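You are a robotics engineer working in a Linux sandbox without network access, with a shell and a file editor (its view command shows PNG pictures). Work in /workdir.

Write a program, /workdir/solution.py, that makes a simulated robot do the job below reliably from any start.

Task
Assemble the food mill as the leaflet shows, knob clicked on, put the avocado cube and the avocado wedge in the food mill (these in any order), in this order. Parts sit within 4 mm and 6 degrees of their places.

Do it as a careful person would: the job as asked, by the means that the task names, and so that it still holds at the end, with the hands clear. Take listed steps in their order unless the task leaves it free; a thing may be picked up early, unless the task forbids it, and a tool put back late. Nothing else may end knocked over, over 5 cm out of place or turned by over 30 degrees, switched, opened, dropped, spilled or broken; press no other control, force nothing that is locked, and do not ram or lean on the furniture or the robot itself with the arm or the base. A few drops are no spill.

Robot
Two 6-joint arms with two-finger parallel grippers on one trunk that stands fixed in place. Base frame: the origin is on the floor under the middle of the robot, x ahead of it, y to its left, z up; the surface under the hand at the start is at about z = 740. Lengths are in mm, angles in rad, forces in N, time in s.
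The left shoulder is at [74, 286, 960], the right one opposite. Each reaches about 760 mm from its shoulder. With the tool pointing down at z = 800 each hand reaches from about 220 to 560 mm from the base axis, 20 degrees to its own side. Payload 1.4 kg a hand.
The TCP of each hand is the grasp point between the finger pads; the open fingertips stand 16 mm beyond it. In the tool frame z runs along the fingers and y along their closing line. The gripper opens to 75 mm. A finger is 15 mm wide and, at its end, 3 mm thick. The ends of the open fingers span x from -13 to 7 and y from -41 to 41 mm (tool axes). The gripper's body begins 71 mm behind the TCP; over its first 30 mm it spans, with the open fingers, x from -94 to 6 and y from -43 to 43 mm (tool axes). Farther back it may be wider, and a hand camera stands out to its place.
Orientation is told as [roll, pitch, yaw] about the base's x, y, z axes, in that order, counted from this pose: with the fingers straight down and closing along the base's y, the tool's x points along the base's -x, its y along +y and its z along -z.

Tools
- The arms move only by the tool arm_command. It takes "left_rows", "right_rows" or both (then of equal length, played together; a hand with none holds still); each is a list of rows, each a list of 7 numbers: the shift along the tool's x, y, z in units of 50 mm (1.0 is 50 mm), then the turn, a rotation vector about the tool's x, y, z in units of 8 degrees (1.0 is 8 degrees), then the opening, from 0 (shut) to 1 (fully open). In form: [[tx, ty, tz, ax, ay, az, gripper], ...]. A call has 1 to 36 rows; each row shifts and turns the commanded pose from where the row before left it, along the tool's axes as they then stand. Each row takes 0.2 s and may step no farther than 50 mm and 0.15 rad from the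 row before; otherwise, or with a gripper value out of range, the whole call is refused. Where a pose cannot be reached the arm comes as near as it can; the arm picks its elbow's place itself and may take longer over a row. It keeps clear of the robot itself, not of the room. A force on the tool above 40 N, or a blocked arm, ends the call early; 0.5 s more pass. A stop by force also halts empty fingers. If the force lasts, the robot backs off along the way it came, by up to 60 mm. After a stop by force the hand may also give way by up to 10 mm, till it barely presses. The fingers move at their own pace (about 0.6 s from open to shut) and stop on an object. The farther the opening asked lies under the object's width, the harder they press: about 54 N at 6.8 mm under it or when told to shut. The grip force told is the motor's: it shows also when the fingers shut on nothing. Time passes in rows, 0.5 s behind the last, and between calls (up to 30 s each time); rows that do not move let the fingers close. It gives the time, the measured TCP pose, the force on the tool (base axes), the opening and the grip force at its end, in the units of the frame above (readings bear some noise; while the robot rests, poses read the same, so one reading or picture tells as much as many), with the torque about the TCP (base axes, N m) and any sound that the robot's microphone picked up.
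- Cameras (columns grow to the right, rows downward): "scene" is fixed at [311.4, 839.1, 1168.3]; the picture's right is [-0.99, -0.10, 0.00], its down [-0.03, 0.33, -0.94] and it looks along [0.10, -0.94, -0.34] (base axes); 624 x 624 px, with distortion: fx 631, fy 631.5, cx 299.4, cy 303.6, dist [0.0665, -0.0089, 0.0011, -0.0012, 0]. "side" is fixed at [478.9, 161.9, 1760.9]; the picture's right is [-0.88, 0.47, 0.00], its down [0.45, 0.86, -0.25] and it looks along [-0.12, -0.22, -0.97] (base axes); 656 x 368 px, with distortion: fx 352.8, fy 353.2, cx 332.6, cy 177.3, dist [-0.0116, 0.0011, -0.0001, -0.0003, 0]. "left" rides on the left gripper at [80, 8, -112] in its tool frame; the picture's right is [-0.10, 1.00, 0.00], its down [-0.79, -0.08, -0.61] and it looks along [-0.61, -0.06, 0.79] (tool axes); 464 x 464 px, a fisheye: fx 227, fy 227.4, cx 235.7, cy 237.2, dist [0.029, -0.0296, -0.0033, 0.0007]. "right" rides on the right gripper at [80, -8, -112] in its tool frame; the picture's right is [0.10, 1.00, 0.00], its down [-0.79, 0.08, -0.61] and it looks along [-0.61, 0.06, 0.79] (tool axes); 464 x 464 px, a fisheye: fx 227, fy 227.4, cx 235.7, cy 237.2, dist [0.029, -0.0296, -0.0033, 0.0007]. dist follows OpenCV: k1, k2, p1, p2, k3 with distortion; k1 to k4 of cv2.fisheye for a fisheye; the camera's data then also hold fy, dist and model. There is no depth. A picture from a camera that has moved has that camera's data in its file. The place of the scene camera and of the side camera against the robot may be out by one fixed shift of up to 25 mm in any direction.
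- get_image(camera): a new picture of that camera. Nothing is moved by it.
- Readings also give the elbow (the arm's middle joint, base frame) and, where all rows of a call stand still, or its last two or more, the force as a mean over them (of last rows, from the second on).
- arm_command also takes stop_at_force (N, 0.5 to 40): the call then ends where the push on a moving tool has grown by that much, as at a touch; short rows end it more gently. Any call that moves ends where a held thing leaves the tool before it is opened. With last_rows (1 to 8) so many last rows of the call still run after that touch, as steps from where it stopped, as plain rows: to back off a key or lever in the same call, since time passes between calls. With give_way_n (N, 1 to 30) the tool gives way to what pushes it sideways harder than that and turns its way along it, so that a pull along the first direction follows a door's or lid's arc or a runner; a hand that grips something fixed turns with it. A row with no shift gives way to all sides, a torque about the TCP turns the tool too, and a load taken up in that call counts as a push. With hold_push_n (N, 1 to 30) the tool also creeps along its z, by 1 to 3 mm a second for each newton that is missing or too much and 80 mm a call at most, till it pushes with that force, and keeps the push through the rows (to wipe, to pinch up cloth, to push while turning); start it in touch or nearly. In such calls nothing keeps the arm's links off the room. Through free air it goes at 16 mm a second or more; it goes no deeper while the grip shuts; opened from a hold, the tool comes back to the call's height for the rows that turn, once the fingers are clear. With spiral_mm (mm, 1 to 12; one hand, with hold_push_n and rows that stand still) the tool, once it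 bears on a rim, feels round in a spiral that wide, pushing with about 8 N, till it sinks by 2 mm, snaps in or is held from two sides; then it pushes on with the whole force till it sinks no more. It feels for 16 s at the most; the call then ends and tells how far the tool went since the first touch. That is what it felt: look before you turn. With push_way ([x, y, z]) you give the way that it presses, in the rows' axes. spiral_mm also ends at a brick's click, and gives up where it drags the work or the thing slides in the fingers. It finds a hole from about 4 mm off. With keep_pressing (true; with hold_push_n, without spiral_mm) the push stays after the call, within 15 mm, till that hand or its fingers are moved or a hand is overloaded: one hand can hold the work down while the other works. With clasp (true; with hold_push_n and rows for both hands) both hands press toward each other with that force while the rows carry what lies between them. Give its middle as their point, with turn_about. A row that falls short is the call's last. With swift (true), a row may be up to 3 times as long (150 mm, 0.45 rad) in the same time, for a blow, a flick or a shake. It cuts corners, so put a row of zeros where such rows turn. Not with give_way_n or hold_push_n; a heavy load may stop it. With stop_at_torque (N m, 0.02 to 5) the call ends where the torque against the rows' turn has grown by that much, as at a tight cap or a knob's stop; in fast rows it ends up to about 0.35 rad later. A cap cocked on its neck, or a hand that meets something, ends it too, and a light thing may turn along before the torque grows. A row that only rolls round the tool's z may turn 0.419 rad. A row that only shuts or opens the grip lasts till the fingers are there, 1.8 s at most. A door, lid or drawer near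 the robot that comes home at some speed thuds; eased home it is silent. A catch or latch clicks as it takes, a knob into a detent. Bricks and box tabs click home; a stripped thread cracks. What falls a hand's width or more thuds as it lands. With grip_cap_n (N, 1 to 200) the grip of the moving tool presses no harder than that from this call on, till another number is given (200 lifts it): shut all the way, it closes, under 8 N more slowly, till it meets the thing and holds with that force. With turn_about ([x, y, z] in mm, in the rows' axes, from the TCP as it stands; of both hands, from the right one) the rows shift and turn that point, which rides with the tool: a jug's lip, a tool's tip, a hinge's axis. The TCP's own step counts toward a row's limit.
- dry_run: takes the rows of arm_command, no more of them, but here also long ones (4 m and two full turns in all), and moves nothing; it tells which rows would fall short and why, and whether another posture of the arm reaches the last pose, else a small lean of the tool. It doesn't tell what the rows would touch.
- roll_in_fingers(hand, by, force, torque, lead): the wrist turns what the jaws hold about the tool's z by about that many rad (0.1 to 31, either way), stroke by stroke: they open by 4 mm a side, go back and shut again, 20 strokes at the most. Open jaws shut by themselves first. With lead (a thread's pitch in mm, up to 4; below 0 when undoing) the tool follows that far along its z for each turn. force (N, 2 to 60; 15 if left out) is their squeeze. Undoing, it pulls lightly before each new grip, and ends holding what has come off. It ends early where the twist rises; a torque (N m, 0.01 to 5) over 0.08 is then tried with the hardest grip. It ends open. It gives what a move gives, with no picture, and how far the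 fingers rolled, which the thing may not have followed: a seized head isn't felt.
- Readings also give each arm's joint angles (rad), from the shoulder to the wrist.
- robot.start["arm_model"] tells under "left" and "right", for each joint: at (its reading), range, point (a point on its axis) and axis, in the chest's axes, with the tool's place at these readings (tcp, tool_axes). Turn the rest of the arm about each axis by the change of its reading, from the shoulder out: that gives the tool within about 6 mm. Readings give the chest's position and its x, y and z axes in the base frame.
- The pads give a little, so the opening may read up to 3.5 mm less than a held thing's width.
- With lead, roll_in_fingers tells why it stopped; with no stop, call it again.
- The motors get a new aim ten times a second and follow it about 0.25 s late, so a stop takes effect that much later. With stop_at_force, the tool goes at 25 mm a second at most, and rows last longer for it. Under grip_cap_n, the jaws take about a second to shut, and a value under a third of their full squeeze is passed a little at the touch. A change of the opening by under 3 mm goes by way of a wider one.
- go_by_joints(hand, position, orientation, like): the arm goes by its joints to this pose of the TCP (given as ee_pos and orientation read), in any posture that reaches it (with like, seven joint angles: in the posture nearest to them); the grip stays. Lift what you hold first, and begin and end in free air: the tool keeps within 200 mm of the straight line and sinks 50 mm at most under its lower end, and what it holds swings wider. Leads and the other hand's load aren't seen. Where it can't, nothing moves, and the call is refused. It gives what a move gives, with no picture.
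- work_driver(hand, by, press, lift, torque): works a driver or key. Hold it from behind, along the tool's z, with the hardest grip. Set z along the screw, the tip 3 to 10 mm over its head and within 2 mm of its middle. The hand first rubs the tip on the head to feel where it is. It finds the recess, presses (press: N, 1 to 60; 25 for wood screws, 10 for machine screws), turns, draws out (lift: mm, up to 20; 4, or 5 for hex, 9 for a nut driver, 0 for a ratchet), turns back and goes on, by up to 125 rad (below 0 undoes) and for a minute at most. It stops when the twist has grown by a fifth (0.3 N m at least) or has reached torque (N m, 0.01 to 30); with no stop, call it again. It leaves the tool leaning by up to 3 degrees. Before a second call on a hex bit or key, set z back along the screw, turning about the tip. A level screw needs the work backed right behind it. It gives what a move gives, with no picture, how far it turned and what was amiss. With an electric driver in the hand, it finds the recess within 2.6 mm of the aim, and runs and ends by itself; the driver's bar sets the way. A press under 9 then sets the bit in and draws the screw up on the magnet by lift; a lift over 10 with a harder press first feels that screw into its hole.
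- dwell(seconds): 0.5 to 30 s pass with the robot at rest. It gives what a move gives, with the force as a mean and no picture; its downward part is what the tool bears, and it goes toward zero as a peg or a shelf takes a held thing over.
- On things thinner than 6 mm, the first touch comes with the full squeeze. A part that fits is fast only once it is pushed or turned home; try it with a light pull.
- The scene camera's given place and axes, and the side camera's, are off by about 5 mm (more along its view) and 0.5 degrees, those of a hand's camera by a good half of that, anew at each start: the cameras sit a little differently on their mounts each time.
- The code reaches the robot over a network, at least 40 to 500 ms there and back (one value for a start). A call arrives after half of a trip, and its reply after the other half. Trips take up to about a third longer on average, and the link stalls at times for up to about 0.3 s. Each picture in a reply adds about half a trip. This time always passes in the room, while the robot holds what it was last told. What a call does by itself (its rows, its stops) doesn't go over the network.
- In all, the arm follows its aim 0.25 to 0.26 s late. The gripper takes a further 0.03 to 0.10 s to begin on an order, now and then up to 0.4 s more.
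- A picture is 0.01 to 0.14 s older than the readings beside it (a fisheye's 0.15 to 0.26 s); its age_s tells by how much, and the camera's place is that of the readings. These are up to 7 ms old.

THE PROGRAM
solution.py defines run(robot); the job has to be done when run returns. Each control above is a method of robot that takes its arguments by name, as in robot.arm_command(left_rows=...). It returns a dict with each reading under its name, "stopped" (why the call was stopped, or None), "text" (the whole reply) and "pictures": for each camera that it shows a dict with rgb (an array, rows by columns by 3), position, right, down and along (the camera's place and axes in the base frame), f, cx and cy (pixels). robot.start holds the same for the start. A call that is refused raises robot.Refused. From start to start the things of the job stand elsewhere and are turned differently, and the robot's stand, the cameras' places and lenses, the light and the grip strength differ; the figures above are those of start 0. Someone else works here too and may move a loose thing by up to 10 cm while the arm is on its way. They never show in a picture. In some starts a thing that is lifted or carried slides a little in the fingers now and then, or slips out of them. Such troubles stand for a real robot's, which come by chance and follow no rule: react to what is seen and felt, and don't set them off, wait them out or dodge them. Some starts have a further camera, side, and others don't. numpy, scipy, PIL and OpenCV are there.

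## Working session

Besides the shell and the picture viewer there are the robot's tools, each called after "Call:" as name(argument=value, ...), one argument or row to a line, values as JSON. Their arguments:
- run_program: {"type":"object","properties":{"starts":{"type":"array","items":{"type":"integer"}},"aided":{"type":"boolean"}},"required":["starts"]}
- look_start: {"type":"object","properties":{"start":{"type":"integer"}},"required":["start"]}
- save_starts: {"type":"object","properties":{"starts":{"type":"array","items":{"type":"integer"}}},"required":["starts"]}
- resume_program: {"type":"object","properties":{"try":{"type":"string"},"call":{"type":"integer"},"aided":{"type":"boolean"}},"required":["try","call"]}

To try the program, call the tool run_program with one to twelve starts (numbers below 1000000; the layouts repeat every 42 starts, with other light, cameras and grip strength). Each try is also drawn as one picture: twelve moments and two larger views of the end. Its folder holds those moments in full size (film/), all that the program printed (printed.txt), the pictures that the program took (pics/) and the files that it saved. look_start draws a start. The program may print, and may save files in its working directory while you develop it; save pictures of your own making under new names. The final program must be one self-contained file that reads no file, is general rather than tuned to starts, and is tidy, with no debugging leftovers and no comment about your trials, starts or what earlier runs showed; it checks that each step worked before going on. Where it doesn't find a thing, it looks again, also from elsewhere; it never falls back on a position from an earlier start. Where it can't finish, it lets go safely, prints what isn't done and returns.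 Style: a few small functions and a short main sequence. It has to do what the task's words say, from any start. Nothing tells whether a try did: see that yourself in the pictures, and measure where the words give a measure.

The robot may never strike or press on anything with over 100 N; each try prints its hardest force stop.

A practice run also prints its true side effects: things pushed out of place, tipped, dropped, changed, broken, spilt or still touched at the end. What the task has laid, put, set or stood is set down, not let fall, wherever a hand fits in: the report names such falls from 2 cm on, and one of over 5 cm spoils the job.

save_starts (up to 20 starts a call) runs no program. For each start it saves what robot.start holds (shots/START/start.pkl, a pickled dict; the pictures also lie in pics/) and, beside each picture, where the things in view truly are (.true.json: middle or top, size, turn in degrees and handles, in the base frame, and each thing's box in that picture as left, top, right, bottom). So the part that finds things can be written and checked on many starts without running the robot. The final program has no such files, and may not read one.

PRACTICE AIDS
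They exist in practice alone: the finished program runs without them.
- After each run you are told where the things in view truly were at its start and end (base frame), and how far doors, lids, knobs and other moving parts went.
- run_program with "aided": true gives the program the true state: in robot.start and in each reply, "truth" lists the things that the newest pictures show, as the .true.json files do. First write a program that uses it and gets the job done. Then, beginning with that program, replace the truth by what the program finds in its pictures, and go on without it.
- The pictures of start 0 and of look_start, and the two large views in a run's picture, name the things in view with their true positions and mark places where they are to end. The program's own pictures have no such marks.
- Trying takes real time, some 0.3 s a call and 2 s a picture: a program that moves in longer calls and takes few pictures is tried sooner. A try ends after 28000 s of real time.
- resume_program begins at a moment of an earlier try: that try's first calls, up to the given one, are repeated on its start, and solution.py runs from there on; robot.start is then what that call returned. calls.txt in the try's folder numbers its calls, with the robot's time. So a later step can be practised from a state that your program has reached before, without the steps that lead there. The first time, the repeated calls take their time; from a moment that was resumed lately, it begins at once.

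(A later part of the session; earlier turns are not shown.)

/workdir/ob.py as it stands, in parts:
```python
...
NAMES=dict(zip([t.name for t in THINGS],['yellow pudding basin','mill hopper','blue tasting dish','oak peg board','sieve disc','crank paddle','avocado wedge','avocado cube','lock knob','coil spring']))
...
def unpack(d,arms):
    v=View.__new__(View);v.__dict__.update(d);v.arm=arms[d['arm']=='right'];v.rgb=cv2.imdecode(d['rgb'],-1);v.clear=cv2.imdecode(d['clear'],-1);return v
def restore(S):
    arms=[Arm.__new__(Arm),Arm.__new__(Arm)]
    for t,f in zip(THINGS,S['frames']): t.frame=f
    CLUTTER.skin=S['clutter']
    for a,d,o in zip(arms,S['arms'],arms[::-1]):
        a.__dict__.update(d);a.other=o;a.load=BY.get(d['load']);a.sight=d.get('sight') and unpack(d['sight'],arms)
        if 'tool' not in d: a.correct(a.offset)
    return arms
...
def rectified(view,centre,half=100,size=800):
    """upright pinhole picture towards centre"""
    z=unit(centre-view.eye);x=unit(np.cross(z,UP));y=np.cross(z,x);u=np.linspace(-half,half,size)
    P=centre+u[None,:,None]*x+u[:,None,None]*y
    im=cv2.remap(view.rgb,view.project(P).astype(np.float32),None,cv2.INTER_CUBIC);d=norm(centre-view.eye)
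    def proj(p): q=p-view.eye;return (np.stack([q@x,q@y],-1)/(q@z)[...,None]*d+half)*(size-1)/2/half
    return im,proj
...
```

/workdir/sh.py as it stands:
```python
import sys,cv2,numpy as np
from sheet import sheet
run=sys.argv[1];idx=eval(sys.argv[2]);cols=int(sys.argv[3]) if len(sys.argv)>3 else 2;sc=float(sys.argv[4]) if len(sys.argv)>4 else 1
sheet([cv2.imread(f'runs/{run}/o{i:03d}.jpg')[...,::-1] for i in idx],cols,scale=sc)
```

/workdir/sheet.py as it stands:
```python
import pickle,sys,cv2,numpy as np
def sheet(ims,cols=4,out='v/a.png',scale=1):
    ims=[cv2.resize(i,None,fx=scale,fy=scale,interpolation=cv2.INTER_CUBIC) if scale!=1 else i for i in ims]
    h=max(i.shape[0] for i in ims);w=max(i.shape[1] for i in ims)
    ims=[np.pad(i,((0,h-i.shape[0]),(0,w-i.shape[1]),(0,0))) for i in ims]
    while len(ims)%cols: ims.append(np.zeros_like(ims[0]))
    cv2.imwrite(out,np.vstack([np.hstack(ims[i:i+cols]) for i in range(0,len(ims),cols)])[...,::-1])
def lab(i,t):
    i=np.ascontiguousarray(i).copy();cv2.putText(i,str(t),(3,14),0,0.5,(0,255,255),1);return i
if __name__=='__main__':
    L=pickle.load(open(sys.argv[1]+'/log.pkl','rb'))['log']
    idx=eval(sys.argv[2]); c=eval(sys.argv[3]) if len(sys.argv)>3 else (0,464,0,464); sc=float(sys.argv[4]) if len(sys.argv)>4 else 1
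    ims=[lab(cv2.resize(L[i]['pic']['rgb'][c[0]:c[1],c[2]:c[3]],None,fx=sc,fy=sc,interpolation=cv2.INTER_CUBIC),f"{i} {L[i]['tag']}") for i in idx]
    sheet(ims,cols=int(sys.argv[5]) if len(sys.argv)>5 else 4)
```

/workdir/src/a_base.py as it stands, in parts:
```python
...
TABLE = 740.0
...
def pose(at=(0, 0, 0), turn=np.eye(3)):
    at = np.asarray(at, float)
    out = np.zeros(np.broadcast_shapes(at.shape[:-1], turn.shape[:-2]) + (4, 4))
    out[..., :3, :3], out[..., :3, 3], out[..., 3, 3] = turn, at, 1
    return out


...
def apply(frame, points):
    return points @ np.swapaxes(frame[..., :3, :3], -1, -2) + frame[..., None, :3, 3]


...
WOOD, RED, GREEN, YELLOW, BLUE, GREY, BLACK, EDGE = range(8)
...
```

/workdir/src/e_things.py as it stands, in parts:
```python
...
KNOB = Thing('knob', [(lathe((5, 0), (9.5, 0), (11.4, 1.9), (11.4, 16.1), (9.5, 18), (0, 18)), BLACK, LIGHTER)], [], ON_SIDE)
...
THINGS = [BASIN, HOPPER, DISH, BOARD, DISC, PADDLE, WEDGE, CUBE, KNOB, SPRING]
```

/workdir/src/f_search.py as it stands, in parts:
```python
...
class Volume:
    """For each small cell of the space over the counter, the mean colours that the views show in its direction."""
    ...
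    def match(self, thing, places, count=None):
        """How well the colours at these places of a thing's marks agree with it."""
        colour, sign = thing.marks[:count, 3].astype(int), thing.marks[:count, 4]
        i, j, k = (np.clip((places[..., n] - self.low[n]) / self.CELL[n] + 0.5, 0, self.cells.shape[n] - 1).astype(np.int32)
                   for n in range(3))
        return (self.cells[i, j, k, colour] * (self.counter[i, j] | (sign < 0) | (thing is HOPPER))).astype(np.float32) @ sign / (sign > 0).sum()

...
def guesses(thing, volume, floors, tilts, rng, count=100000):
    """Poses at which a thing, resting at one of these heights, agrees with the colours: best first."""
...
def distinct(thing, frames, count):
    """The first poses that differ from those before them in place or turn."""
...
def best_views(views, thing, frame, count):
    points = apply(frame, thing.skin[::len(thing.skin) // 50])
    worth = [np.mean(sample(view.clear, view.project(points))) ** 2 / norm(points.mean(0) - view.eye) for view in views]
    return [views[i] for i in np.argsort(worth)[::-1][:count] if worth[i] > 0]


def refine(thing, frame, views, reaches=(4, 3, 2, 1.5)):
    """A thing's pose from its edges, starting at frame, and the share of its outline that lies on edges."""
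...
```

Call:
run_program(
  starts=[3,18],
  aided=true,
)

```text
start 3: the program ran to its end; ended at 356 s after 187 calls; force stops 0; side effects: none; picture: runs/015_start3/film.png
truly, at the start (base frame, mm): yellow pudding basin middle [368.0, 42.0, 776.0], turned 22.0 degrees; mill hopper middle [471.0, 313.0, 774.0], turned 74.0 degrees; sieve disc middle [581.0, -123.0, 793.0], turned -90.0 degrees; crank paddle middle [463.0, -160.0, 800.0], turned -6.0 degrees; coil spring middle [332.0, -263.0, 750.0], turned 116.0 degrees; lock knob middle [280.0, -212.0, 749.0], turned 109.0 degrees; avocado cube middle [546.0, 36.0, 756.0], turned -114.0 degrees; food mill top [461.0, 276.0, 765.0], turned -16.0 degrees; avocado wedge middle [528.0, -20.0, 756.0], turned -102.0 degrees; oak peg board middle [449.0, -186.0, 757.0], turned -96.0 degrees; blue tasting dish middle [537.0, 8.0, 744.0], turned -108.0 degrees; condensed milk tin middle [347.0, -375.0, 773.0], turned -90.0 degrees; sprinkles jar middle [432.0, -375.0, 777.0], turned -90.0 degrees; chocolate tub middle [557.0, -297.0, 767.0], turned -90.0 degrees; vanilla bottle middle [510.0, -383.0, 781.0], turned -90.0 degrees; wafer box middle [590.0, -383.0, 780.0], turned -90.0 degrees
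truly, at the end (base frame, mm): yellow pudding basin middle [368.0, 42.0, 776.0], turned 22.0 degrees; mill hopper middle [403.0, 54.0, 810.0], turned 20.0 degrees; sieve disc middle [367.0, 39.0, 833.0], turned -129.0 degrees; crank paddle middle [376.0, 40.0, 834.0], turned 3.0 degrees; coil spring middle [387.0, 46.0, 790.0], turned -79.0 degrees; lock knob middle [280.0, -212.0, 749.0], turned 109.0 degrees; avocado cube middle [546.0, 36.0, 756.0], turned -114.0 degrees; food mill top [367.0, 41.0, 802.0], turned -70.0 degrees; avocado wedge middle [528.0, -20.0, 756.0], turned -102.0 degrees; condensed milk tin middle [347.0, -375.0, 773.0], turned -90.0 degrees; sprinkles jar middle [432.0, -375.0, 777.0], turned -90.0 degrees; brown carton left bottom flap middle [360.0, -515.0, 748.0], turned to 0.0 degrees (shut 90.0, open 0.0); brown carton front bottom flap middle [356.0, -540.0, 742.0], turned to 0.0 degrees (shut 90.0, open 0.0); vanilla bottle middle [510.0, -383.0, 781.0], turned -90.0 degrees; brown carton left wall middle [450.0, -515.0, 748.0], turned to 2.0 degrees (shut 90.0, open 0.0); oak peg board middle [446.0, -187.0, 757.0], turned -95.0 degrees
truly, parts that move: brown carton left bottom flap turns from 90 (shut) to 0 (open) degrees: 0 at the start, 0 to 0 on the way, 0 at the end; brown carton front bottom flap turns from 90 (shut) to 0 (open) degrees: 0 at the start, 0 to 0 on the way, 0 at the end; brown carton left wall turns from 90 (shut) to 0 (open) degrees: 2 at the start, 2 to 2 on the way, 2 at the end; brown carton left top flap turns from 90 (shut) to 0 (open) degrees: 0 at the start, 0 to 0 on the way, 0 at the end
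                 ~~~~^^^^^^^^^^^^^^^^^^^^^^^^^^
  File "solution.py", line 1337, in g
    out = f(*a, **k); m = show(out, *a, **k)
  File "solution.py", line 989, in plan
    raise Trouble(f'no grip brings the {step.thing.name} to its place')
<run_path>.Trouble: no grip brings the knob to its place

start 18: the program ran to its end; ended at 381 s after 187 calls; force stops 0; side effects: none; picture: runs/015_start18/film.png
truly, at the start (base frame, mm): yellow pudding basin middle [440.0, 104.0, 776.0], turned -93.0 degrees; mill hopper middle [346.0, 348.0, 774.0], turned 35.0 degrees; sieve disc middle [523.0, -33.0, 793.0], turned -90.0 degrees; crank paddle middle [405.0, -44.0, 800.0], turned -4.0 degrees; coil spring middle [251.0, -138.0, 750.0], turned -80.0 degrees; lock knob middle [394.0, -195.0, 749.0], turned 38.0 degrees; avocado cube middle [274.0, 77.0, 756.0], turned -122.0 degrees; food mill top [315.0, 326.0, 765.0], turned -55.0 degrees; avocado wedge middle [248.0, 25.0, 756.0], turned -110.0 degrees; blue tasting dish middle [261.0, 51.0, 744.0], turned -116.0 degrees; oak peg board middle [393.0, -71.0, 757.0], turned -94.0 degrees; condensed milk tin middle [297.0, -275.0, 773.0], turned -90.0 degrees; sprinkles jar middle [382.0, -275.0, 777.0], turned -90.0 degrees; chocolate tub middle [507.0, -197.0, 767.0], turned -90.0 degrees; vanilla bottle middle [460.0, -283.0, 781.0], turned -90.0 degrees; wafer box middle [540.0, -283.0, 780.0], turned -90.0 degrees
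truly, at the end (base frame, mm): yellow pudding basin middle [440.0, 104.0, 776.0], turned -93.0 degrees; mill hopper middle [478.0, 106.0, 810.0], turned 3.0 degrees; sieve disc middle [440.0, 106.0, 833.0], turned -137.0 degrees; crank paddle middle [448.0, 106.0, 834.0], turned 4.0 degrees; coil spring middle [440.0, 106.0, 865.0], turned -70.0 degrees; lock knob middle [394.0, -195.0, 749.0], turned 38.0 degrees; avocado cube middle [274.0, 77.0, 756.0], turned -122.0 degrees; food mill top [440.0, 104.0, 802.0], turned -87.0 degrees; avocado wedge middle [248.0, 25.0, 756.0], turned -110.0 degrees; brown carton left bottom flap middle [310.0, -415.0, 748.0], turned to 0.0 degrees (shut 90.0, open 0.0); condensed milk tin middle [297.0, -275.0, 773.0], turned -90.0 degrees; brown carton front bottom flap middle [306.0, -440.0, 742.0], turned to 0.0 degrees (shut 90.0, open 0.0); sprinkles jar middle [382.0, -275.0, 777.0], turned -90.0 degrees; brown carton left wall middle [400.0, -415.0, 748.0], turned to 2.0 degrees (shut 90.0, open 0.0); vanilla bottle middle [460.0, -283.0, 781.0], turned -90.0 degrees; brown carton back bottom flap middle [306.0, -590.0, 751.0], turned to 0.0 degrees (shut 90.0, open 0.0)
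truly, parts that move: brown carton left bottom flap turns from 90 (shut) to 0 (open) degrees: 0 at the start, 0 to 0 on the way, 0 at the end; brown carton front bottom flap turns from 90 (shut) to 0 (open) degrees: 0 at the start, 0 to 0 on the way, 0 at the end; brown carton left wall turns from 90 (shut) to 0 (open) degrees: 2 at the start, 2 to 2 on the way, 2 at the end; brown carton left top flap turns from 90 (shut) to 0 (open) degrees: 0 at the start, 0 to 0 on the way, 0 at the end; brown carton front top flap turns from 90 (shut) to 0 (open) degrees: 0 at the start, 0 to 0 on the way, 0 at the end; brown carton back bottom flap turns from 90 (shut) to 0 (open) degrees: 0 at the start, 0 to 0 on the way, 0 at the end
                 ~~~~^^^^^^^^^^^^^^^^^^^^^^^^^^
  File "solution.py", line 1337, in g
    out = f(*a, **k); m = show(out, *a, **k)
  File "solution.py", line 989, in plan
    raise Trouble(f'no grip brings the {step.thing.name} to its place')
<run_path>.Trouble: no grip brings the knob to its place
```

```bash
cd /workdir && grep -v "shift" runs/015_start3/log.txt | cut -c1-230 | sed -n 1,120p
```

```text
[35 78s]   found basin [368.7  45.9 775.3] 0 T[368.  42. 776.] y22 t0
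[35 78s]   found hopper [467.2 319.9 775.5] 0 T[471. 313. 774.] y74 t0
[35 78s]   found dish [537.3  14.4 746.2] 0 T[537.   8. 744.] y-108 t0
[35 78s]   found board [ 452.1 -181.3  761.2] 0 T[ 449. -186.  757.] y-96 t0
[35 78s]   found disc [ 584.4 -115.9  793.8] 0 T[ 581. -123.  793.] y-90 t0
[35 78s]   found paddle [ 465.8 -154.4  800. ] 2 T[ 463. -160.  800.] y-6 t2
[35 78s]   found avocado wedge [529.1 -13.3 754.9] 0 T[528. -20. 756.] y-102 t0
[35 78s]   found avocado cube [546.3  42.4 754.3] 0 T[546.  36. 756.] y-114 t0
[35 78s]   found knob [ 588.3 -402.4  747.7] 92 T[ 280. -212.  749.] y109 t0
[35 78s]   found spring [ 336.8 -260.5  750.3] 0 T[ 332. -263.  750.] y116 t0
[35 78s] ==== BRING hopper
[35 78s] PLAN hopper L h76 p15 q[-0.2  0.7  1.5  0.8  1.8  1.1] -> h20 p15 q[0.5 0.8 1.3 0.9 1.8 0.8] (True, np.float64(0.09198036353187324))
[37 112s]   best_move hopper [0. 0. 0.]
[37 112s] o1 hopper moved [ 0.1  0.8 -1. ] drift tilt0.1 z740.5 hop0.84(782) T[471. 313. 774.] y74 t0
[40 116s]   best_move hopper [0. 0. 0.]
[40 116s] o2 hopper moved [-0.4  0.6 -0. ] drift [-0.4  0.6 -0. ] tilt0.1 z740.5 hop0.85(781)/0.79(889) T[471. 313. 774.] y74 t0
[43 121s]   fingers 21.5 53.9N
[47 130s]   travel left [459.5  78.9 898. ] off [ 0.5  0.8 -2.8] 0.8deg
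[51 136s]   best_move basin [0. 0. 0.]
[51 136s]   best_move basin [0. 0. 0.]
[51 136s] o3 hopper moved [-0.4  0.5 -2.8] drift [-0.7  0.6 -1.6] [ 0.3 -0.7  0.4] tilt1.6 rel[ 0.7  1.9 88.4] hop0.70(875)/0.65(571) bas0.00(0)/0.70(260) T[405.  55. 863.] y20 t1
[55 139s] o4 hopper moved [-0.5 -0.5 -0.5] drift [-0.6 -0.5 -0.4] [ 0.1 -0.  -0. ] tilt0.4 rel[ 0.1 -0.4 68.8] hop0.67(869)/0.55(602) bas0.00(0)/0.72(232) T[405.  53. 843.] y19 t1
[59 142s] o5 hopper moved [ 0.3 -1.  -0.4] drift [ 0.2 -1.1 -0.2] [-0.2 -0.  -0.2] tilt0.8 rel[ 0.2 -1.3 58.4] hop0.69(884)/0.57(578) bas0.00(0)/0.70(211) T[405.  54. 833.] y19 t1
[64 147s] o6 hopper moved [0.8 0.3 1.4] drift [0.9 0.3 1.4] [-0.1  0.6  0.8] tilt0.5 rel[-0.6 -0.3 37. ] hop0.69(879)/0.68(545) bas0.00(0)/0.67(159) T[404.  55. 811.] y19 t0
[65 149s]   fingers 36.4 0.1N
[69 152s] o7 hopper moved [ 0.5 -0.8  0.1] drift [-0.1 -1.   0.5] [-0.1  0.2  0.3] tilt0.6 rel[-0.4 -0.7 37.2] hop0.78(844)/0.71(565) bas0.00(0)/0.65(136) T[404.  55. 810.] y19 t0
[71 162s] ==== BRING disc
[71 162s] PLAN disc R h54 p40 q[ 0.2  0.8  1.3  0.4  1.1 -0.6] -> h20 p40 q[0.9 0.4 1.8 0.3 1.9 0.5] (True, np.float64(0.0))
[73 167s]   best_move disc [0. 0. 0.]
[73 167s] o8 disc moved [-0.4  0.7  0.7] drift tilt0.2 z741.4 dis0.83(278) T[ 581. -123.  793.] y-90 t0
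[76 171s]   best_move disc [ 0.  -1.5  0. ]
[76 171s] o9 disc moved [ 0.2  0.7 -0.5] drift [ 0.1 -0.8 -0.4] tilt0.2 z741.0 dis0.84(278)/0.82(337) T[ 581. -123.  793.] y-90 t0
[79 176s]   fingers 6.9 54.6N
[83 186s]   travel right [363.5  43.5 934.2] off [-4.2 -2.3 -3. ] 0.8deg
[87 191s]   best_move basin [-1.5  4.5  0. ]
[87 191s]   best_move basin [-1.5  0.   0. ]
[87 191s] o10 disc moved [ 1.5  0.6 -1.7] drift [ 1.4  1.3 -2.3] [ 1.1 -1.3 -1.3] tilt1.8 rel[-3.8 -8.3 54.2] dis0.84(317)/0.56(264) hop0.74(879)/0.76(651) T[364.  35. 882.] y-126 t2
[91 195s] o11 disc moved [ 0.1 -0.6  0.4] drift [-0.  -0.6  0.4] [-0.  0. -0.] tilt0.1 rel[-1.3 -1.5 34.5] dis0.84(317)/0.67(162) hop0.73(891)/0.71(651) T[366.  41. 862.] y-126 t1
[95 198s] o12 disc moved [ 0.1  0.  -0. ] drift [ 0.   0.1 -0. ] [-0.  -0.1  0. ] tilt0.1 rel[-0.3  2.2 24.9] dis0.75(271)/0.58(114) hop0.70(899)/0.72(654) T[367.  44. 853.] y-126 t1
[100 203s] o13 disc moved [ 0.5 -0.7  0.3] drift [ 0.4 -0.7  0.4] [ 0.1  0.  -0. ] tilt0.4 rel[0.7 1.1 6.1] dis0.65(212)/0.67(68) hop0.69(899)/0.73(654) T[368.  43. 834.] y-127 t1
[101 205s]   fingers 20.8 0.0N
[105 209s] o14 disc moved [ 0.2  0.4 -0.8] drift [ 0.4  0.9 -0.5] [-0.   0.1 -0. ] tilt0.6 rel[0.4 0.8 5.2] dis0.64(254)/0.57(104) hop0.70(980)/0.73(652) T[368.  43. 833.] y-127 t0
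[107 218s] ==== BRING paddle
[107 218s] PLAN paddle R h-5 p28 q[0.4 0.5 2.  0.2 1.8 0.4] -> h-0 p30 q[0.9 0.6 1.6 0.6 2.  0.9] (True, np.float64(0.4))
[109 223s]   best_move paddle [0.  1.5 0. ]
[109 223s] o15 paddle moved [-0.2  0.3  0.3] drift tilt1.3 z752.0 pad0.87(274) T[ 463. -160.  800.] y-6 t2
[112 227s]   best_move paddle [0. 0. 0.]
[112 227s] o16 paddle moved [-0.1  0.8 -0.2] drift [-0.1  0.7 -0.1] tilt1.4 z751.8 pad0.87(275)/0.71(333) T[ 463. -160.  800.] y-6 t2
[115 233s]   fingers 17.0 53.8N
[119 241s]   travel right [363.9  45.8 973.8] off [-0.3 -0.9 -4.1] 0.5deg
[123 246s]   best_move basin [-3.   4.5  0. ]
[123 246s]   best_move basin [-1.5  0.   0. ]
[123 246s] o17 paddle moved [ 0.1  2.4 -1.4] drift [ 0.8  2.3 -2.2] [ 1.9 -0.4 -0.7] tilt1.6 rel[  2.5  -4.3 140.2] pad0.59(254)/0.73(77) dis0.62(195)/0.57(192) T[378.  40. 970.] y-1 t2
[127 250s] o18 paddle moved [-0.1  0.  -0.7] drift [-0.8  0.  -0. ] [-0. -0.  0.] tilt2.3 rel[ -2.9  -0.  117.8] pad0.57(255)/0.70(144) dis0.67(179)/0.58(193) T[375.  43. 948.] y-1 t3
[131 253s] o19 paddle moved [ 1.2 -1.2  0. ] drift [ 1.1 -1.2  0.1] [-0. -0. -0.] tilt0.2 rel[ -0.3  -0.7 113.8] pad0.58(256)/0.71(160) dis0.67(183)/0.60(187) T[375.  42. 944.] y-1 t1
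[143 268s] o20 paddle moved [ 0.5 -2.   1.3] drift [-0.9 -2.   2.1] [-0.  -0.1  0.1] tilt0.4 rel[-1.6 -0.9  4.2] pad0.54(83)/0.54(128) dis0.47(83)/0.70(38) T[375.  41. 834.] y-1 t1
[144 270s]   fingers 32.0 0.3N
[148 275s] o21 paddle moved [ 2.3 -0.4 -1.2] drift [ 1.1  2.9 -1.6] [ 0.5  1.1 -0.5] tilt0.1 rel[ 0.5 -2.   3.1] pad0.65(294)/0.64(200) dis0.28(130)/0.45(105) T[376.  40. 834.] y3 t1
[150 284s] ==== BRING spring
[150 284s] PLAN spring L h-49 p45 q[1.2 1.1 1.1 0.1 1.8 0.2] -> h-70 p45 q[ 0.5  0.2  2.2  0.1  1.1 -0.5] (True, np.float64(0.4))
[152 297s]   best_move spring [  6.  -13.5   0. ]
[152 297s] o22 spring moved [-1.8  1.8  0.7] drift tilt0.0 z741.0 spr0.75(57) T[ 332. -263.  750.] y116 t0
[155 301s]   best_move spring [ 3. -6.  0.]
[155 301s] o23 spring moved [-0.6  1.8  2.4] drift [-0.  -0.1  0. ] tilt0.0 z743.4 spr0.46(57)/0.54(68) T[ 332. -263.  750.] y116 t0
[158 307s]   fingers 12.0 16.7N
[162 316s]   travel left [368.5  51.  951. ] off [ 1.3 -3.2 -0.2] 0.6deg
[166 324s]   best_move basin [-1.5 -3.   0. ]
[166 324s]   best_move basin [-3.   4.5  0. ]
[166 324s] o24 spring moved [ 0.4 -1.6 -0.9] drift [ 0.5 -1.9 -1.6] [ 0.9  2.1 -3.2] tilt1.2 rel[  2.6  -1.3 145.2] spr0.59(34)/0.27(47) pad0.67(266)/0.59(216) T[364.  54. 941.] y93 t1
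[170 328s] o25 spring moved [0.9 1.9 0.2] drift [1.  1.6 0.4] [-0.   0.1  0. ] tilt0.2 rel[  0.3   3.7 119.5] spr0.58(35)/0.20(29) pad0.55(257)/0.59(214) T[362.  59. 915.] y93 t1
[174 331s] o26 spring moved [-0.   0.1  0.1] drift [-0.   0.2 -0.2] [-0.  0. -0.] tilt0.3 rel[ -0.4   0.5 110.1] spr0.45(35)/0.33(30) pad0.61(265)/0.59(215) T[362.  55. 906.] y93 t1
[180 338s] o27 spring moved [-1.  -1.1  0.4] drift [-0.9 -1.3 -0. ] [-0. -0.  0.] tilt0.2 rel[-1.2 -1.  76.2] spr0.25(28)/0.72(28) pad0.65(241)/0.53(207) T[361.  54. 872.] y93 t1
[181 340s]   fingers 28.3 0.0N
[185 343s] o28 spring moved [-0.9  1.1 -0.5] drift [-0.2  0.4 -0.3] [-0.   0.1  0.1] tilt0.6 rel[-1.9  0.1 75.6] spr0.28(61)/0.33(43) pad0.60(252)/0.57(206) T[387.  46. 790.] y-79 t90
[187 356s] ==== BRING knob
[187 356s] Traceback (most recent call last):
  File "solution.py", line 1363, in run
    try: (resumed if 'resumed' in globals() else _run)(robot)
         ~~~~~~~~~~~~~~~~~~~~~~~~~~~~~~~~~~~~~~~~~~~~~^^^^^^^
  File "solution.py", line 1272, in run
    bring(arms, step)
    ~~~~~^^^^^^^^^^^^
  File "solution.py", line 1354, in bring
    pickle.dump(state(), open(f'state{D.n}.pk', 'wb')); note('==== BRING', step.thing.name); return _bring(arms, step, *a)
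                                                                                                    ~~~~~~^^^^^^^^^^^^^^^^
  File "solution.py", line 1260, in bring
    side, grip, goal, final, cost = plan(arms, step, goals, costs)
                                    ~~~~^^^^^^^^^^^^^^^^^^^^^^^^^^
  File "solution.py", line 1337, in g
    out = f(*a, **k); m = show(out, *a, **k)
  File "solution.py", line 989, in plan
    raise Trouble(f'no grip brings the {step.thing.name} to its place')
<run_path>.Trouble: no grip brings the knob to its place
```

```bash
cd /workdir && sed -n '/BRING spring/,$p' runs/015_start18/log.txt | cut -c1-230 | head -50; sed -n '/BRING spring/,$p' runs/015_start3/log.txt | cut -c1-230 | head -50
```

```text
[150 309s] ==== BRING spring
[150 309s] PLAN spring L h-80 p25 q[ 1.1  0.8  1.6  0.3  1.5 -0.3] -> h-70 p25 q[ 0.4  0.6  1.5  0.8  1.3 -0.8] (True, np.float64(0.4))
[152 319s]   best_move spring [  0.  -10.5   0. ]
[152 319s] o22 spring moved [-0.  -1.3 -0.2] drift tilt0.0 z740.2 spr0.74(51) T[ 251. -138.  750.] y-80 t0
[153 321s]     shift [-0.3  2.8 -2.8] z798.1 lag[0.5 1.6 0.5] F[-1.5  3.3  1. ] w28.0
[154 323s]     shift [ 0.8 -2.8  2.4] z783.3 lag[ 1.5 -1.   3. ] F[0.  0.1 1. ] w28.0
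[155 323s]   best_move spring [ 0.  -1.5  0. ]
[155 323s] o23 spring moved [-0.3  0.3 -0.2] drift [-0.4 -0.2  0.2] tilt0.0 z740.0 spr0.73(51)/0.57(65) T[ 251. -138.  750.] y-80 t0
[156 325s]     shift [-0.8  1.1 -1.1] z769.6 lag[ 1.1 -0.6  2.6] F[0.2 0.1 1.4] w28.0
[157 327s]     shift [-1.3  1.  -1.5] z761.2 lag[-0.3  0.5  1.4] F[-1.1  2.5  1.3] w28.0
[158 330s]   fingers 14.3 17.1N
[159 331s]     shift [-0.8  2.1 -6.3] z764.5 lag[-0.2  1.1 -5.3] F[ 1.3 -2.2 -2.2] w14.3
[160 333s]     shift [-0.   0.7 -0.4] z774.1 lag[-0.2  1.7 -5.8] F[-0.6  1.7 -1.3] w14.3
[161 334s]     shift [-0.4  0.2  0.5] z784.6 lag[-0.5  1.8 -5.4] F[ 0.1  0.6 -1. ] w14.3
[162 339s]   travel left [458.1  97.  949.6] off [-0.3  0.3 -5.5] 0.7deg
[166 347s]   best_move basin [0. 0. 0.]
[166 347s]   best_move basin [-7.5  1.5  0. ]
[166 347s] o24 spring moved [-0.2 -0.4  0.8] drift [-0.1 -0.7 -0.4] [-3.  -1.7  3.6] tilt0.8 rel[  0.4  -0.9 142.4] spr0.59(28)/0.25(23) pad0.60(244)/0.48(159) T[439. 107. 935.] y-70 t0
[167 350s]     shift [-0.2  0.9  2.1] z935.5 lag[-0.8  0.4 -2. ] F[ 3.1 -1.3  1.1] w14.3
[168 352s]     shift [ 0.3 -0.9  3.3] z925.7 lag[-0.5 -0.3  1.1] F[ 2.4 -0.3  1.4] w14.3
[170 352s] o25 spring moved [-0.3  0.4  1. ] drift [-0.3  0.5  1. ] [-0.1  0.1 -0. ] tilt0.6 rel[  1.4  -1.2 124.3] spr0.65(28)/0.24(14) pad0.56(263)/0.52(158) T[440. 108. 916.] y-70 t1
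[171 354s]     shift [-0.6  0.5  1.5] z917.9 lag[-0.6 -0.   2.4] F[-0.8  0.5  1. ] w14.3
[172 356s]     shift [-0.1  0.  -0.1] z912.2 lag[-0.8  0.   2.2] F[ 0.3 -0.3  0.9] w14.3
[174 356s] o26 spring moved [-0.4  0.3 -0.3] drift [-0.3  0.3 -0.5] [0. 0. 0.] tilt0.2 rel[  0.6  -0.7 110.3] spr0.18(26)/0.26(15) pad0.59(274)/0.49(159) T[439. 108. 902.] y-70 t1
[175 358s]     shift [ 0.4 -0.2  1.9] z904.9 lag[-0.  -0.7  4.8] F[ 0.3 -0.3  2.2] w14.3
[176 360s]     shift [ 0.2 -0.9 -1.7] z892.2 lag[-0.1 -1.6  3.1] F[ 1.  -0.5  1.2] w14.3
[177 361s]     shift [ 0.8 -0.3  0.4] z885.1 lag[ 0.5 -1.9  3.6] F[ 0.7 -0.8  0.9] w14.3
[178 363s]     shift [ 1.1 -0.7  0.5] z876.1 lag[ 1.5 -2.5  4. ] F[ 0.7 -0.6  0.9] w14.3
[180 363s] o27 spring moved [-1.1  0.7  0.3] drift [-1.   0.4  0.6] [-0.1  0.1 -0. ] tilt0.1 rel[ 0.9 -1.2 75.1] spr0.70(21)/0.61(12) pad0.48(293)/0.49(130) T[440. 107. 867.] y-70 t1
[181 366s]   fingers 28.3 0.0N
[182 367s]     shift [-1.9  1.1 -7.7] z879.1 lag[-2.2 -0.7 -5.2] F[-0.9  0.4 -1.7] w28.3
[183 369s]     shift [0.9 0.3 2.8] z910.6 lag[-0.8 -0.6 -2.7] F[ 2.2 -0.5 -0.4] w28.3
[185 369s] o28 spring moved [-0.2  2.3 -1.7] drift [ 1.  -0.5 -0.4] [-0.1  0.1 -0. ] tilt0.9 rel[ 0.5  1.1 73.4] spr0.30(57)/0.51(35) pad0.60(260)/0.43(151) T[440. 106. 865.] y-70 t1
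[187 381s] ==== BRING knob
[187 381s] Traceback (most recent call last):
  File "solution.py", line 1363, in run
    try: (resumed if 'resumed' in globals() else _run)(robot)
         ~~~~~~~~~~~~~~~~~~~~~~~~~~~~~~~~~~~~~~~~~~~~~^^^^^^^
  File "solution.py", line 1272, in run
    bring(arms, step)
    ~~~~~^^^^^^^^^^^^
  File "solution.py", line 1354, in bring
    pickle.dump(state(), open(f'state{D.n}.pk', 'wb')); note('==== BRING', step.thing.name); return _bring(arms, step, *a)
                                                                                                    ~~~~~~^^^^^^^^^^^^^^^^
  File "solution.py", line 1260, in bring
    side, grip, goal, final, cost = plan(arms, step, goals, costs)
                                    ~~~~^^^^^^^^^^^^^^^^^^^^^^^^^^
  File "solution.py", line 1337, in g
    out = f(*a, **k); m = show(out, *a, **k)
  File "solution.py", line 989, in plan
[150 284s] ==== BRING spring
[150 284s] PLAN spring L h-49 p45 q[1.2 1.1 1.1 0.1 1.8 0.2] -> h-70 p45 q[ 0.5  0.2  2.2  0.1  1.1 -0.5] (True, np.float64(0.4))
[152 297s]   best_move spring [  6.  -13.5   0. ]
[152 297s] o22 spring moved [-1.8  1.8  0.7] drift tilt0.0 z741.0 spr0.75(57) T[ 332. -263.  750.] y116 t0
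[153 299s]     shift [-1.1  1.1 -4. ] z795.6 lag[-0.6  0.6  3.7] F[-1.9  5.3  0.8] w29.0
[154 301s]     shift [ 1.3 -1.4  1. ] z780.6 lag[ 0.6 -0.8  4.8] F[-1.2  2.9  1.5] w29.0
[155 301s]   best_move spring [ 3. -6.  0.]
[155 301s] o23 spring moved [-0.6  1.8  2.4] drift [-0.  -0.1  0. ] tilt0.0 z743.4 spr0.46(57)/0.54(68) T[ 332. -263.  750.] y116 t0
[156 303s]     shift [-0.2  1.5 -3.3] z768.7 lag[0.3 0.3 2.1] F[-2.5  6.3  1.3] w29.0
[157 304s]     shift [ 0.2 -0.5  1.2] z765.2 lag[ 0.5 -0.2  3.2] F[-2.3  6.2  1.5] w29.0
[158 307s]   fingers 12.0 16.7N
[159 308s]     shift [-2.   2.9 -9.7] z765.7 lag[-0.5  1.2 -6.4] F[ 0.2 -0.1 -1.4] w12.0
[160 310s]     shift [ 0.3 -0.2 -0.5] z775.2 lag[-0.2  1.  -6.9] F[ 1.1 -2.3 -2. ] w12.0
[161 311s]     shift [-0.1  1.   0.8] z786.0 lag[-0.3  2.  -6.1] F[-0.2  0.1 -1.2] w12.0
[162 316s]   travel left [368.5  51.  951. ] off [ 1.3 -3.2 -0.2] 0.6deg
[166 324s]   best_move basin [-1.5 -3.   0. ]
[166 324s]   best_move basin [-3.   4.5  0. ]
[166 324s] o24 spring moved [ 0.4 -1.6 -0.9] drift [ 0.5 -1.9 -1.6] [ 0.9  2.1 -3.2] tilt1.2 rel[  2.6  -1.3 145.2] spr0.59(34)/0.27(47) pad0.67(266)/0.59(216) T[364.  54. 941.] y93 t1
[167 326s]     shift [1.  1.8 5. ] z940.4 lag[ 1.6 -1.5  5.1] F[-0.5  0.1  1.4] w12.2
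[168 328s]     shift [-0.2  1.4 -1.4] z923.1 lag[ 1.3 -0.1  3.8] F[-0.2  0.8  1.3] w12.2
[170 328s] o25 spring moved [0.9 1.9 0.2] drift [1.  1.6 0.4] [-0.   0.1  0. ] tilt0.2 rel[  0.3   3.7 119.5] spr0.58(35)/0.20(29) pad0.55(257)/0.59(214) T[362.  59. 915.] y93 t1
[171 330s]     shift [ 0.2  0.5 -1.7] z917.0 lag[0.8 0.  2.9] F[-0.1  0.6  1.2] w12.2
[172 331s]     shift [-0.3 -0.1 -0.7] z914.0 lag[ 0.4 -0.1  2.2] F[0.4 0.1 1.5] w12.2
[174 331s] o26 spring moved [-0.   0.1  0.1] drift [-0.   0.2 -0.2] [-0.  0. -0.] tilt0.3 rel[ -0.4   0.5 110.1] spr0.45(35)/0.33(30) pad0.61(265)/0.59(215) T[362.  55. 906.] y93 t1
[175 334s]     shift [ 0.4 -0.2 -0.5] z904.8 lag[ 0.4 -0.7  2.5] F[-0.2 -0.3  1.3] w12.2
[176 335s]     shift [-0.6  0.6 -1.8] z894.4 lag[-0.2 -0.   0.8] F[-1.3  0.5  0.4] w12.2
[177 336s]     shift [ 0.2 -0.5  1.8] z888.8 lag[ 0.  -0.5  2.6] F[ 0.5 -0.2  1.7] w12.2
[178 338s]     shift [ 0.2 -0.1  1.6] z879.5 lag[ 0.2 -0.6  4.4] F[-0.2 -0.   1.3] w12.2
[180 338s] o27 spring moved [-1.  -1.1  0.4] drift [-0.9 -1.3 -0. ] [-0. -0.  0.] tilt0.2 rel[-1.2 -1.  76.2] spr0.25(28)/0.72(28) pad0.65(241)/0.53(207) T[361.  54. 872.] y93 t1
[181 340s]   fingers 28.3 0.0N
[182 342s]     shift [-2.   1.6 -8.4] z883.0 lag[-1.8  1.1 -4.2] F[-0.5 -0.3 -1.7] w28.3
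[183 343s]     shift [ 1.  -0.6  1.5] z913.9 lag[-0.8  0.4 -2.9] F[ 0.4 -0.2 -1.4] w28.3
[185 343s] o28 spring moved [-0.9  1.1 -0.5] drift [-0.2  0.4 -0.3] [-0.   0.1  0.1] tilt0.6 rel[-1.9  0.1 75.6] spr0.28(61)/0.33(43) pad0.60(252)/0.57(206) T[387.  46. 790.] y-79 t90
[187 356s] ==== BRING knob
[187 356s] Traceback (most recent call last):
  File "solution.py", line 1363, in run
    try: (resumed if 'resumed' in globals() else _run)(robot)
         ~~~~~~~~~~~~~~~~~~~~~~~~~~~~~~~~~~~~~~~~~~~~~^^^^^^^
  File "solution.py", line 1272, in run
    bring(arms, step)
    ~~~~~^^^^^^^^^^^^
  File "solution.py", line 1354, in bring
    pickle.dump(state(), open(f'state{D.n}.pk', 'wb')); note('==== BRING', step.thing.name); return _bring(arms, step, *a)
                                                                                                    ~~~~~~^^^^^^^^^^^^^^^^
  File "solution.py", line 1260, in bring
    side, grip, goal, final, cost = plan(arms, step, goals, costs)
                                    ~~~~^^^^^^^^^^^^^^^^^^^^^^^^^^
  File "solution.py", line 1337, in g
    out = f(*a, **k); m = show(out, *a, **k)
  File "solution.py", line 989, in plan
```

```bash
cd /workdir && grep found runs/015_start18/log.txt; python3 sh.py 015_start3 "[22,23,24,25,26,27]" 2 1
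```

```text
[35 83s]   found basin [457.7  94.  774.4] 0 T[440. 104. 776.] y-93 t0
[35 83s]   found hopper [371.9 341.  775.8] 0 T[346. 348. 774.] y35 t0
[35 83s]   found dish [277.2  47.  744.3] 0 T[261.  51. 744.] y-116 t0
[35 83s]   found board [404.2 -79.7 760.5] 0 T[393. -71. 757.] y-94 t0
[35 83s]   found disc [535.6 -44.7 793.2] 0 T[523. -33. 793.] y-90 t0
[35 83s]   found paddle [417.6 -53.1 798.4] 2 T[405. -44. 800.] y-4 t2
[35 83s]   found avocado wedge [263.6  21.1 753.9] 0 T[248.  25. 756.] y-110 t0
[35 83s]   found avocado cube [290.9  72.6 754.9] 0 T[274.  77. 756.] y-122 t0
[35 83s]   found knob [ 546.3 -331.1  762.1] 92 T[ 394. -195.  749.] y38 t0
[35 83s]   found spring [ 261.4 -140.8  750.4] 0 T[ 251. -138.  750.] y-80 t0
```

View /workdir/v/a.png

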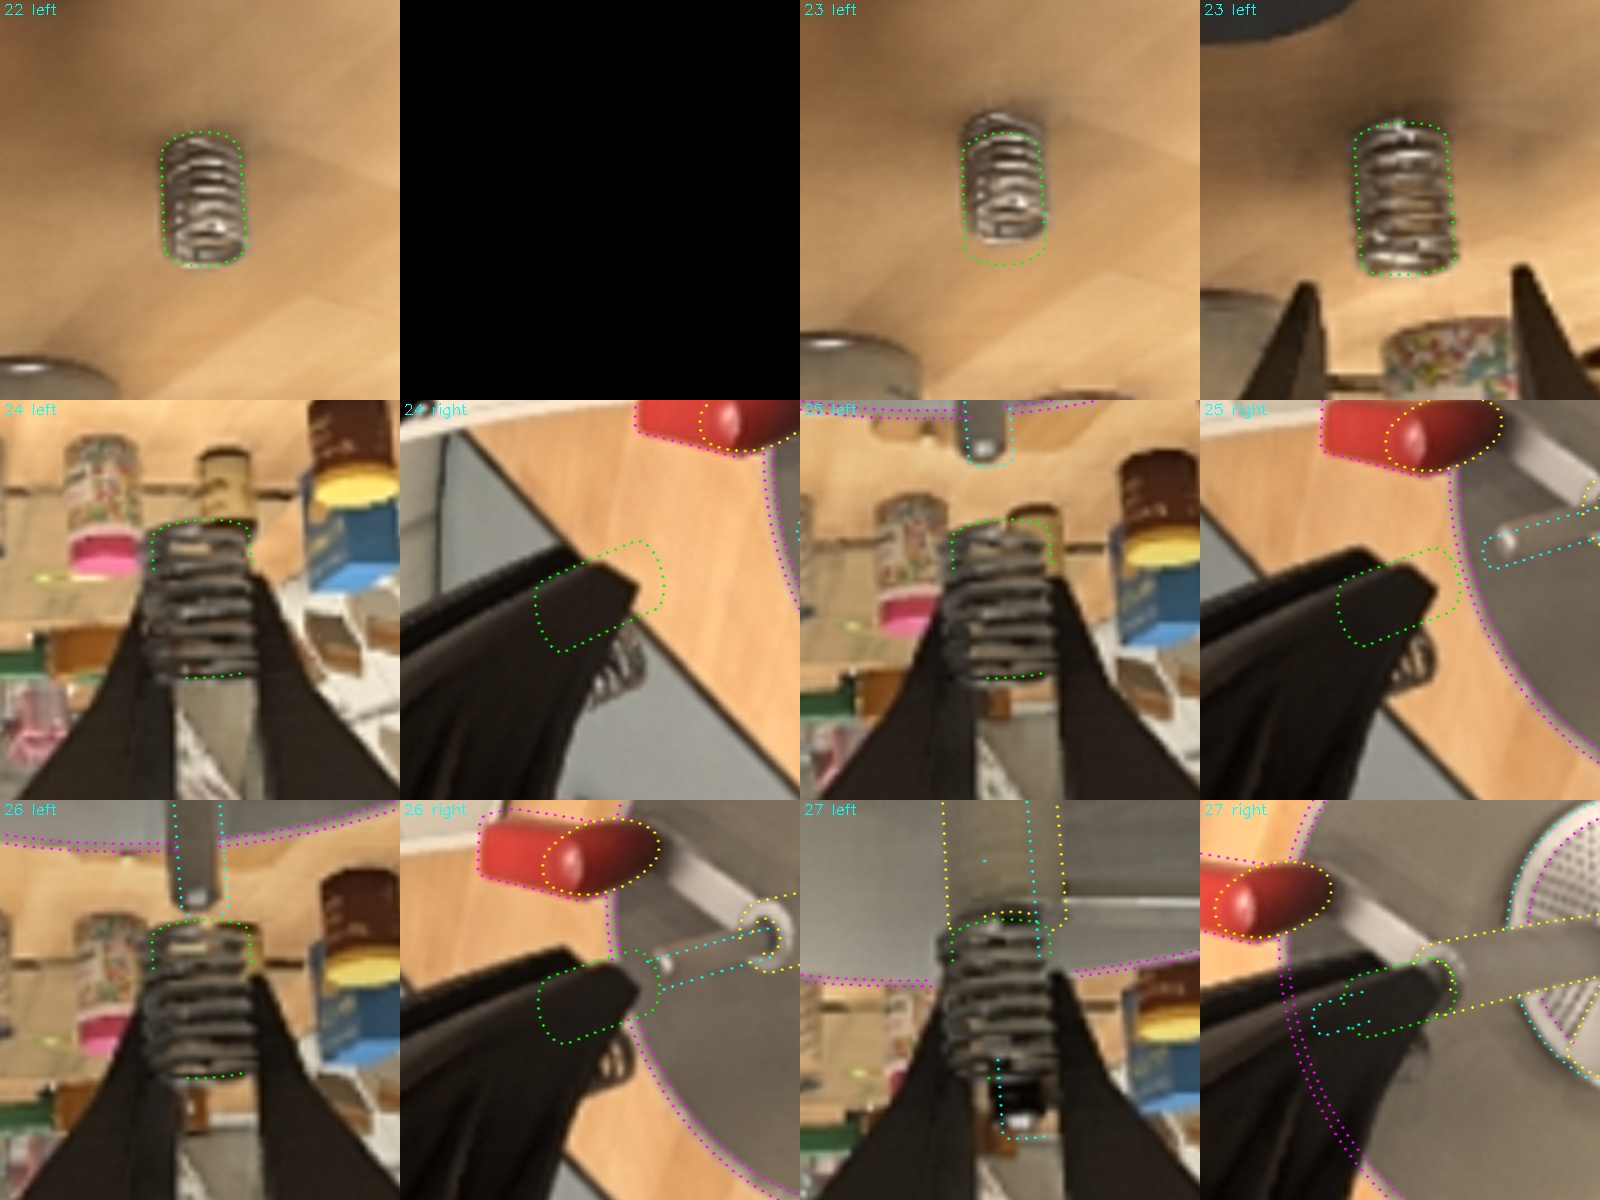

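```bash
cd /workdir && cat offl.py t1.py && cat >> ob.py <<'E'
def survey(run,n=None):
    f=sorted(glob.glob(f'runs/{run}/survey*.pk'),key=lambda s:int(s.split('survey')[-1][:-3]))[n or 0]
    S,V,T=pickle.load(open(f,'rb'));arms=restore(S)
    return arms,[unpack(v,arms) for v in V],{t:T.get(NAMES[t.name]) for t in THINGS}
E
cat > q5.py <<'E'
from ob import *
ims=[]
for run in ('015_start3','015_start18'):
    arms,V,T=survey(run);vol=Volume(V);c=np.array(T[KNOB]['centre'])+(0,0,0)
    top=np.clip(vol.cells[:,:,3,[BLACK,WOOD,GREY]].astype(float)*255,0,255).astype(np.uint8);top[~vol.counter]//=2
    ims.append(cv2.resize(top[::-1,::-1],None,fx=2.3,fy=2.3))
    rng=np.random.default_rng(0)
    for tilts in ([0],[90]):
        fr=guesses(KNOB,vol,TABLE+np.array([0,4,12]),tilts,rng)
        for f in distinct(KNOB,fr,5):
            g,share=refine(KNOB,f,best_views(V,KNOB,f,5));print(run,tilts,apply(g,KNOB.middle[None])[0],f'{share:.2f}',f'{vol.match(KNOB,apply(g,KNOB.marks[:,:3])):.2f}',c)
    vs=best_views(V,KNOB,pose(c),2)
    ims.append(np.hstack([rectified(v,c,50,400)[0] for v in vs]))
sheet(ims,2)
E
python3 q5.py
```

```text
from dev import *
import os
def loadrec(run):
    st,log=pickle.load(open(f'runs/{run}/rec.pkl','rb'))
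    for n,k,r in log:
        for p in r.get('pictures',{}).values(): p['rgb']=cv2.imdecode(p['rgb'],-1)
    return st,log
class Fake:
    def __init__(s,st): s.start=st
def rawviews(run):
    st,log=loadrec(run);arms={h:Arm(Fake(st),h) for h in('left','right')};V=[];T={t['name']:t for t in st.get('truth',[])}
    for i,(n,k,r) in enumerate(log):
        for t in r.get('truth') or []: T[t['name']]=t
        if n=='get_image':
            v=View(r['pictures'][k['camera']],arms[k['camera']]);v.call=i+1;v.qread=arms[k['camera']].q;V.append(v)
        elif 'left_ee_pos' in r:
            for a in arms.values(): a.read(r)
    return V,arms,T
RUNS=sorted(os.path.basename(d) for d in glob.glob('runs/008_*'))
def survey(run,cache=True):
    f=f'runs/{run}/cal.pkl'
    V,arms,T=rawviews(run);V=V[:16];at=Atlas()
    C=pickle.load(open(f,'rb')) if cache and os.path.exists(f) else None
    for a in arms.values():
        vs=[v for v in V if v.arm is a];a.mount=C[1][a.name] if C else find_mount(vs[2:6]);a.wood=wood_tone(vs)
        for v in vs: v.correct(v.error);mask_hands(v,(v.tool,v.width))
    if C:
        for v,e in zip(V,C[0]): v.correct(e)
        at.views=V
    else:
        for v in V: at.add(v,30)
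        at.adjust([8,4,2,1,.7]);at.anchor();at.adjust([6,4,2,1,.7,.5,.5])
        pickle.dump(([v.error for v in V],{h:a.mount for h,a in arms.items()}),open(f,'wb'))
    for a in arms.values(): a.offset=a.error=np.median([v.error for v in V if v.arm is a],0)
    for v in V: v.play=.3
    return at,V,arms,T
PAL=np.array([(120,80,40),(255,0,0),(0,255,0),(255,255,0),(0,0,255),(255,255,255),(255,0,255),(0,0,0)])
def classes(v): return np.clip(colours(v)@PAL*v.clear[...,None],0,255).astype(np.uint8)
NAMES=dict(zip([t.name for t in THINGS],['yellow pudding basin','mill hopper','blue tasting dish','oak peg board','sieve disc','crank paddle','avocado wedge','avocado cube','lock knob','coil spring']))
def volume(run,V):
    f=f'runs/{run}/vol.npz'
    if os.path.exists(f):
        vol=Volume.__new__(Volume);vol.low=np.r_[WORK_AREA[0],TABLE-4];vol.cells=(np.load(f)['c']/np.float32(255)).astype(np.float16);vol.views=V;vol.find_counter()
    else:
        vol=Volume(V);np.savez_compressed(f,c=(255*vol.cells.astype(np.float32)).astype(np.uint8))
    return vol
def located(run,V,vol,T):
    f=f'runs/{run}/things.pkl'
    for th in THINGS: th.frame=None
    if not os.path.exists(f):
        for th in THINGS:
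            th.frame,sh=find(th,vol,[740,744,752] if th.size<70 else [740]);t=T[NAMES[th.name]]
            print(th.name[-6:],f'{sh:.2f}',(th.centre-t['centre']).round().astype(int),int(np.degrees(np.arccos(min(1,th.frame[2,2])))),end='|')
        print()
        pickle.dump([th.frame for th in THINGS],open(f,'wb'))
    for th,F in zip(THINGS,pickle.load(open(f,'rb'))): th.frame=F
def showrelief(R,T={}):
    h=R.layers[...,0];im=cv2.applyColorMap(np.clip((h-740)*2.2,0,255).astype(np.uint8),cv2.COLORMAP_JET)[...,::-1].copy()
    for n,t in T.items():
        if 'size' in t and 'centre' in t and n not in NAMES.values() and t['size'][0]<100:
            cv2.circle(im,(int((t['centre'][1]-R.low[1])/1.5),int((t['centre'][0]-R.low[0])/1.5)),int(t['size'][0]/3),(255,255,255),1)
    return im[::-1,::-1]
from offl import *
ims=[]
for run in RUNS[:12]:
  at,V,arms,T=survey(run);vol=volume(run,V);located(run,V,vol,T)
  CLUTTER.skin=clutter(vol,skins(THINGS));R=Relief(obstacles());np.save(f'runs/{run}/clutter.npy',CLUTTER.skin)
  ims.append(lab(cv2.resize(showrelief(R,T),None,fx=.7,fy=.7,interpolation=cv2.INTER_AREA),run))
sheet(ims,3)
015_start3 [0] [ 588.64 -403.13  749.4 ] 0.31 0.27 [ 280. -212.  749.]
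015_start3 [0] [ 587.67 -352.08  749.63] 0.29 0.25 [ 280. -212.  749.]
015_start3 [0] [352.53 322.62 750.52] 0.13 0.22 [ 280. -212.  749.]
015_start3 [0] [ 582.26 -398.24  759.05] 0.19 0.21 [ 280. -212.  749.]
015_start3 [0] [378.69 323.33 751.43] 0.16 0.26 [ 280. -212.  749.]
015_start3 [90] [ 585.91 -350.92  750.02] 0.29 0.34 [ 280. -212.  749.]
015_start3 [90] [ 583.95 -351.69  751.68] 0.30 0.34 [ 280. -212.  749.]
015_start3 [90] [ 588.35 -402.13  747.75] 0.30 0.32 [ 280. -212.  749.]
015_start3 [90] [ 584.09 -403.05  753.8 ] 0.23 0.33 [ 280. -212.  749.]
015_start3 [90] [ 587.64 -402.62  750.77] 0.28 0.34 [ 280. -212.  749.]
015_start18 [0] [ 546.6  -328.45  749.9 ] 0.17 0.33 [ 394. -195.  749.]
015_start18 [90] [ 548.29 -329.32  751.89] 0.18 0.34 [ 394. -195.  749.]
015_start18 [90] [ 546.32 -331.13  762.11] 0.27 0.30 [ 394. -195.  749.]
015_start18 [90] [ 549.92 -328.08  748.65] 0.18 0.31 [ 394. -195.  749.]
015_start18 [90] [ 540.41 -336.17  763.03] 0.20 0.31 [ 394. -195.  749.]
015_start18 [90] [ 547.32 -331.08  756.07] 0.26 0.29 [ 394. -195.  749.]
```

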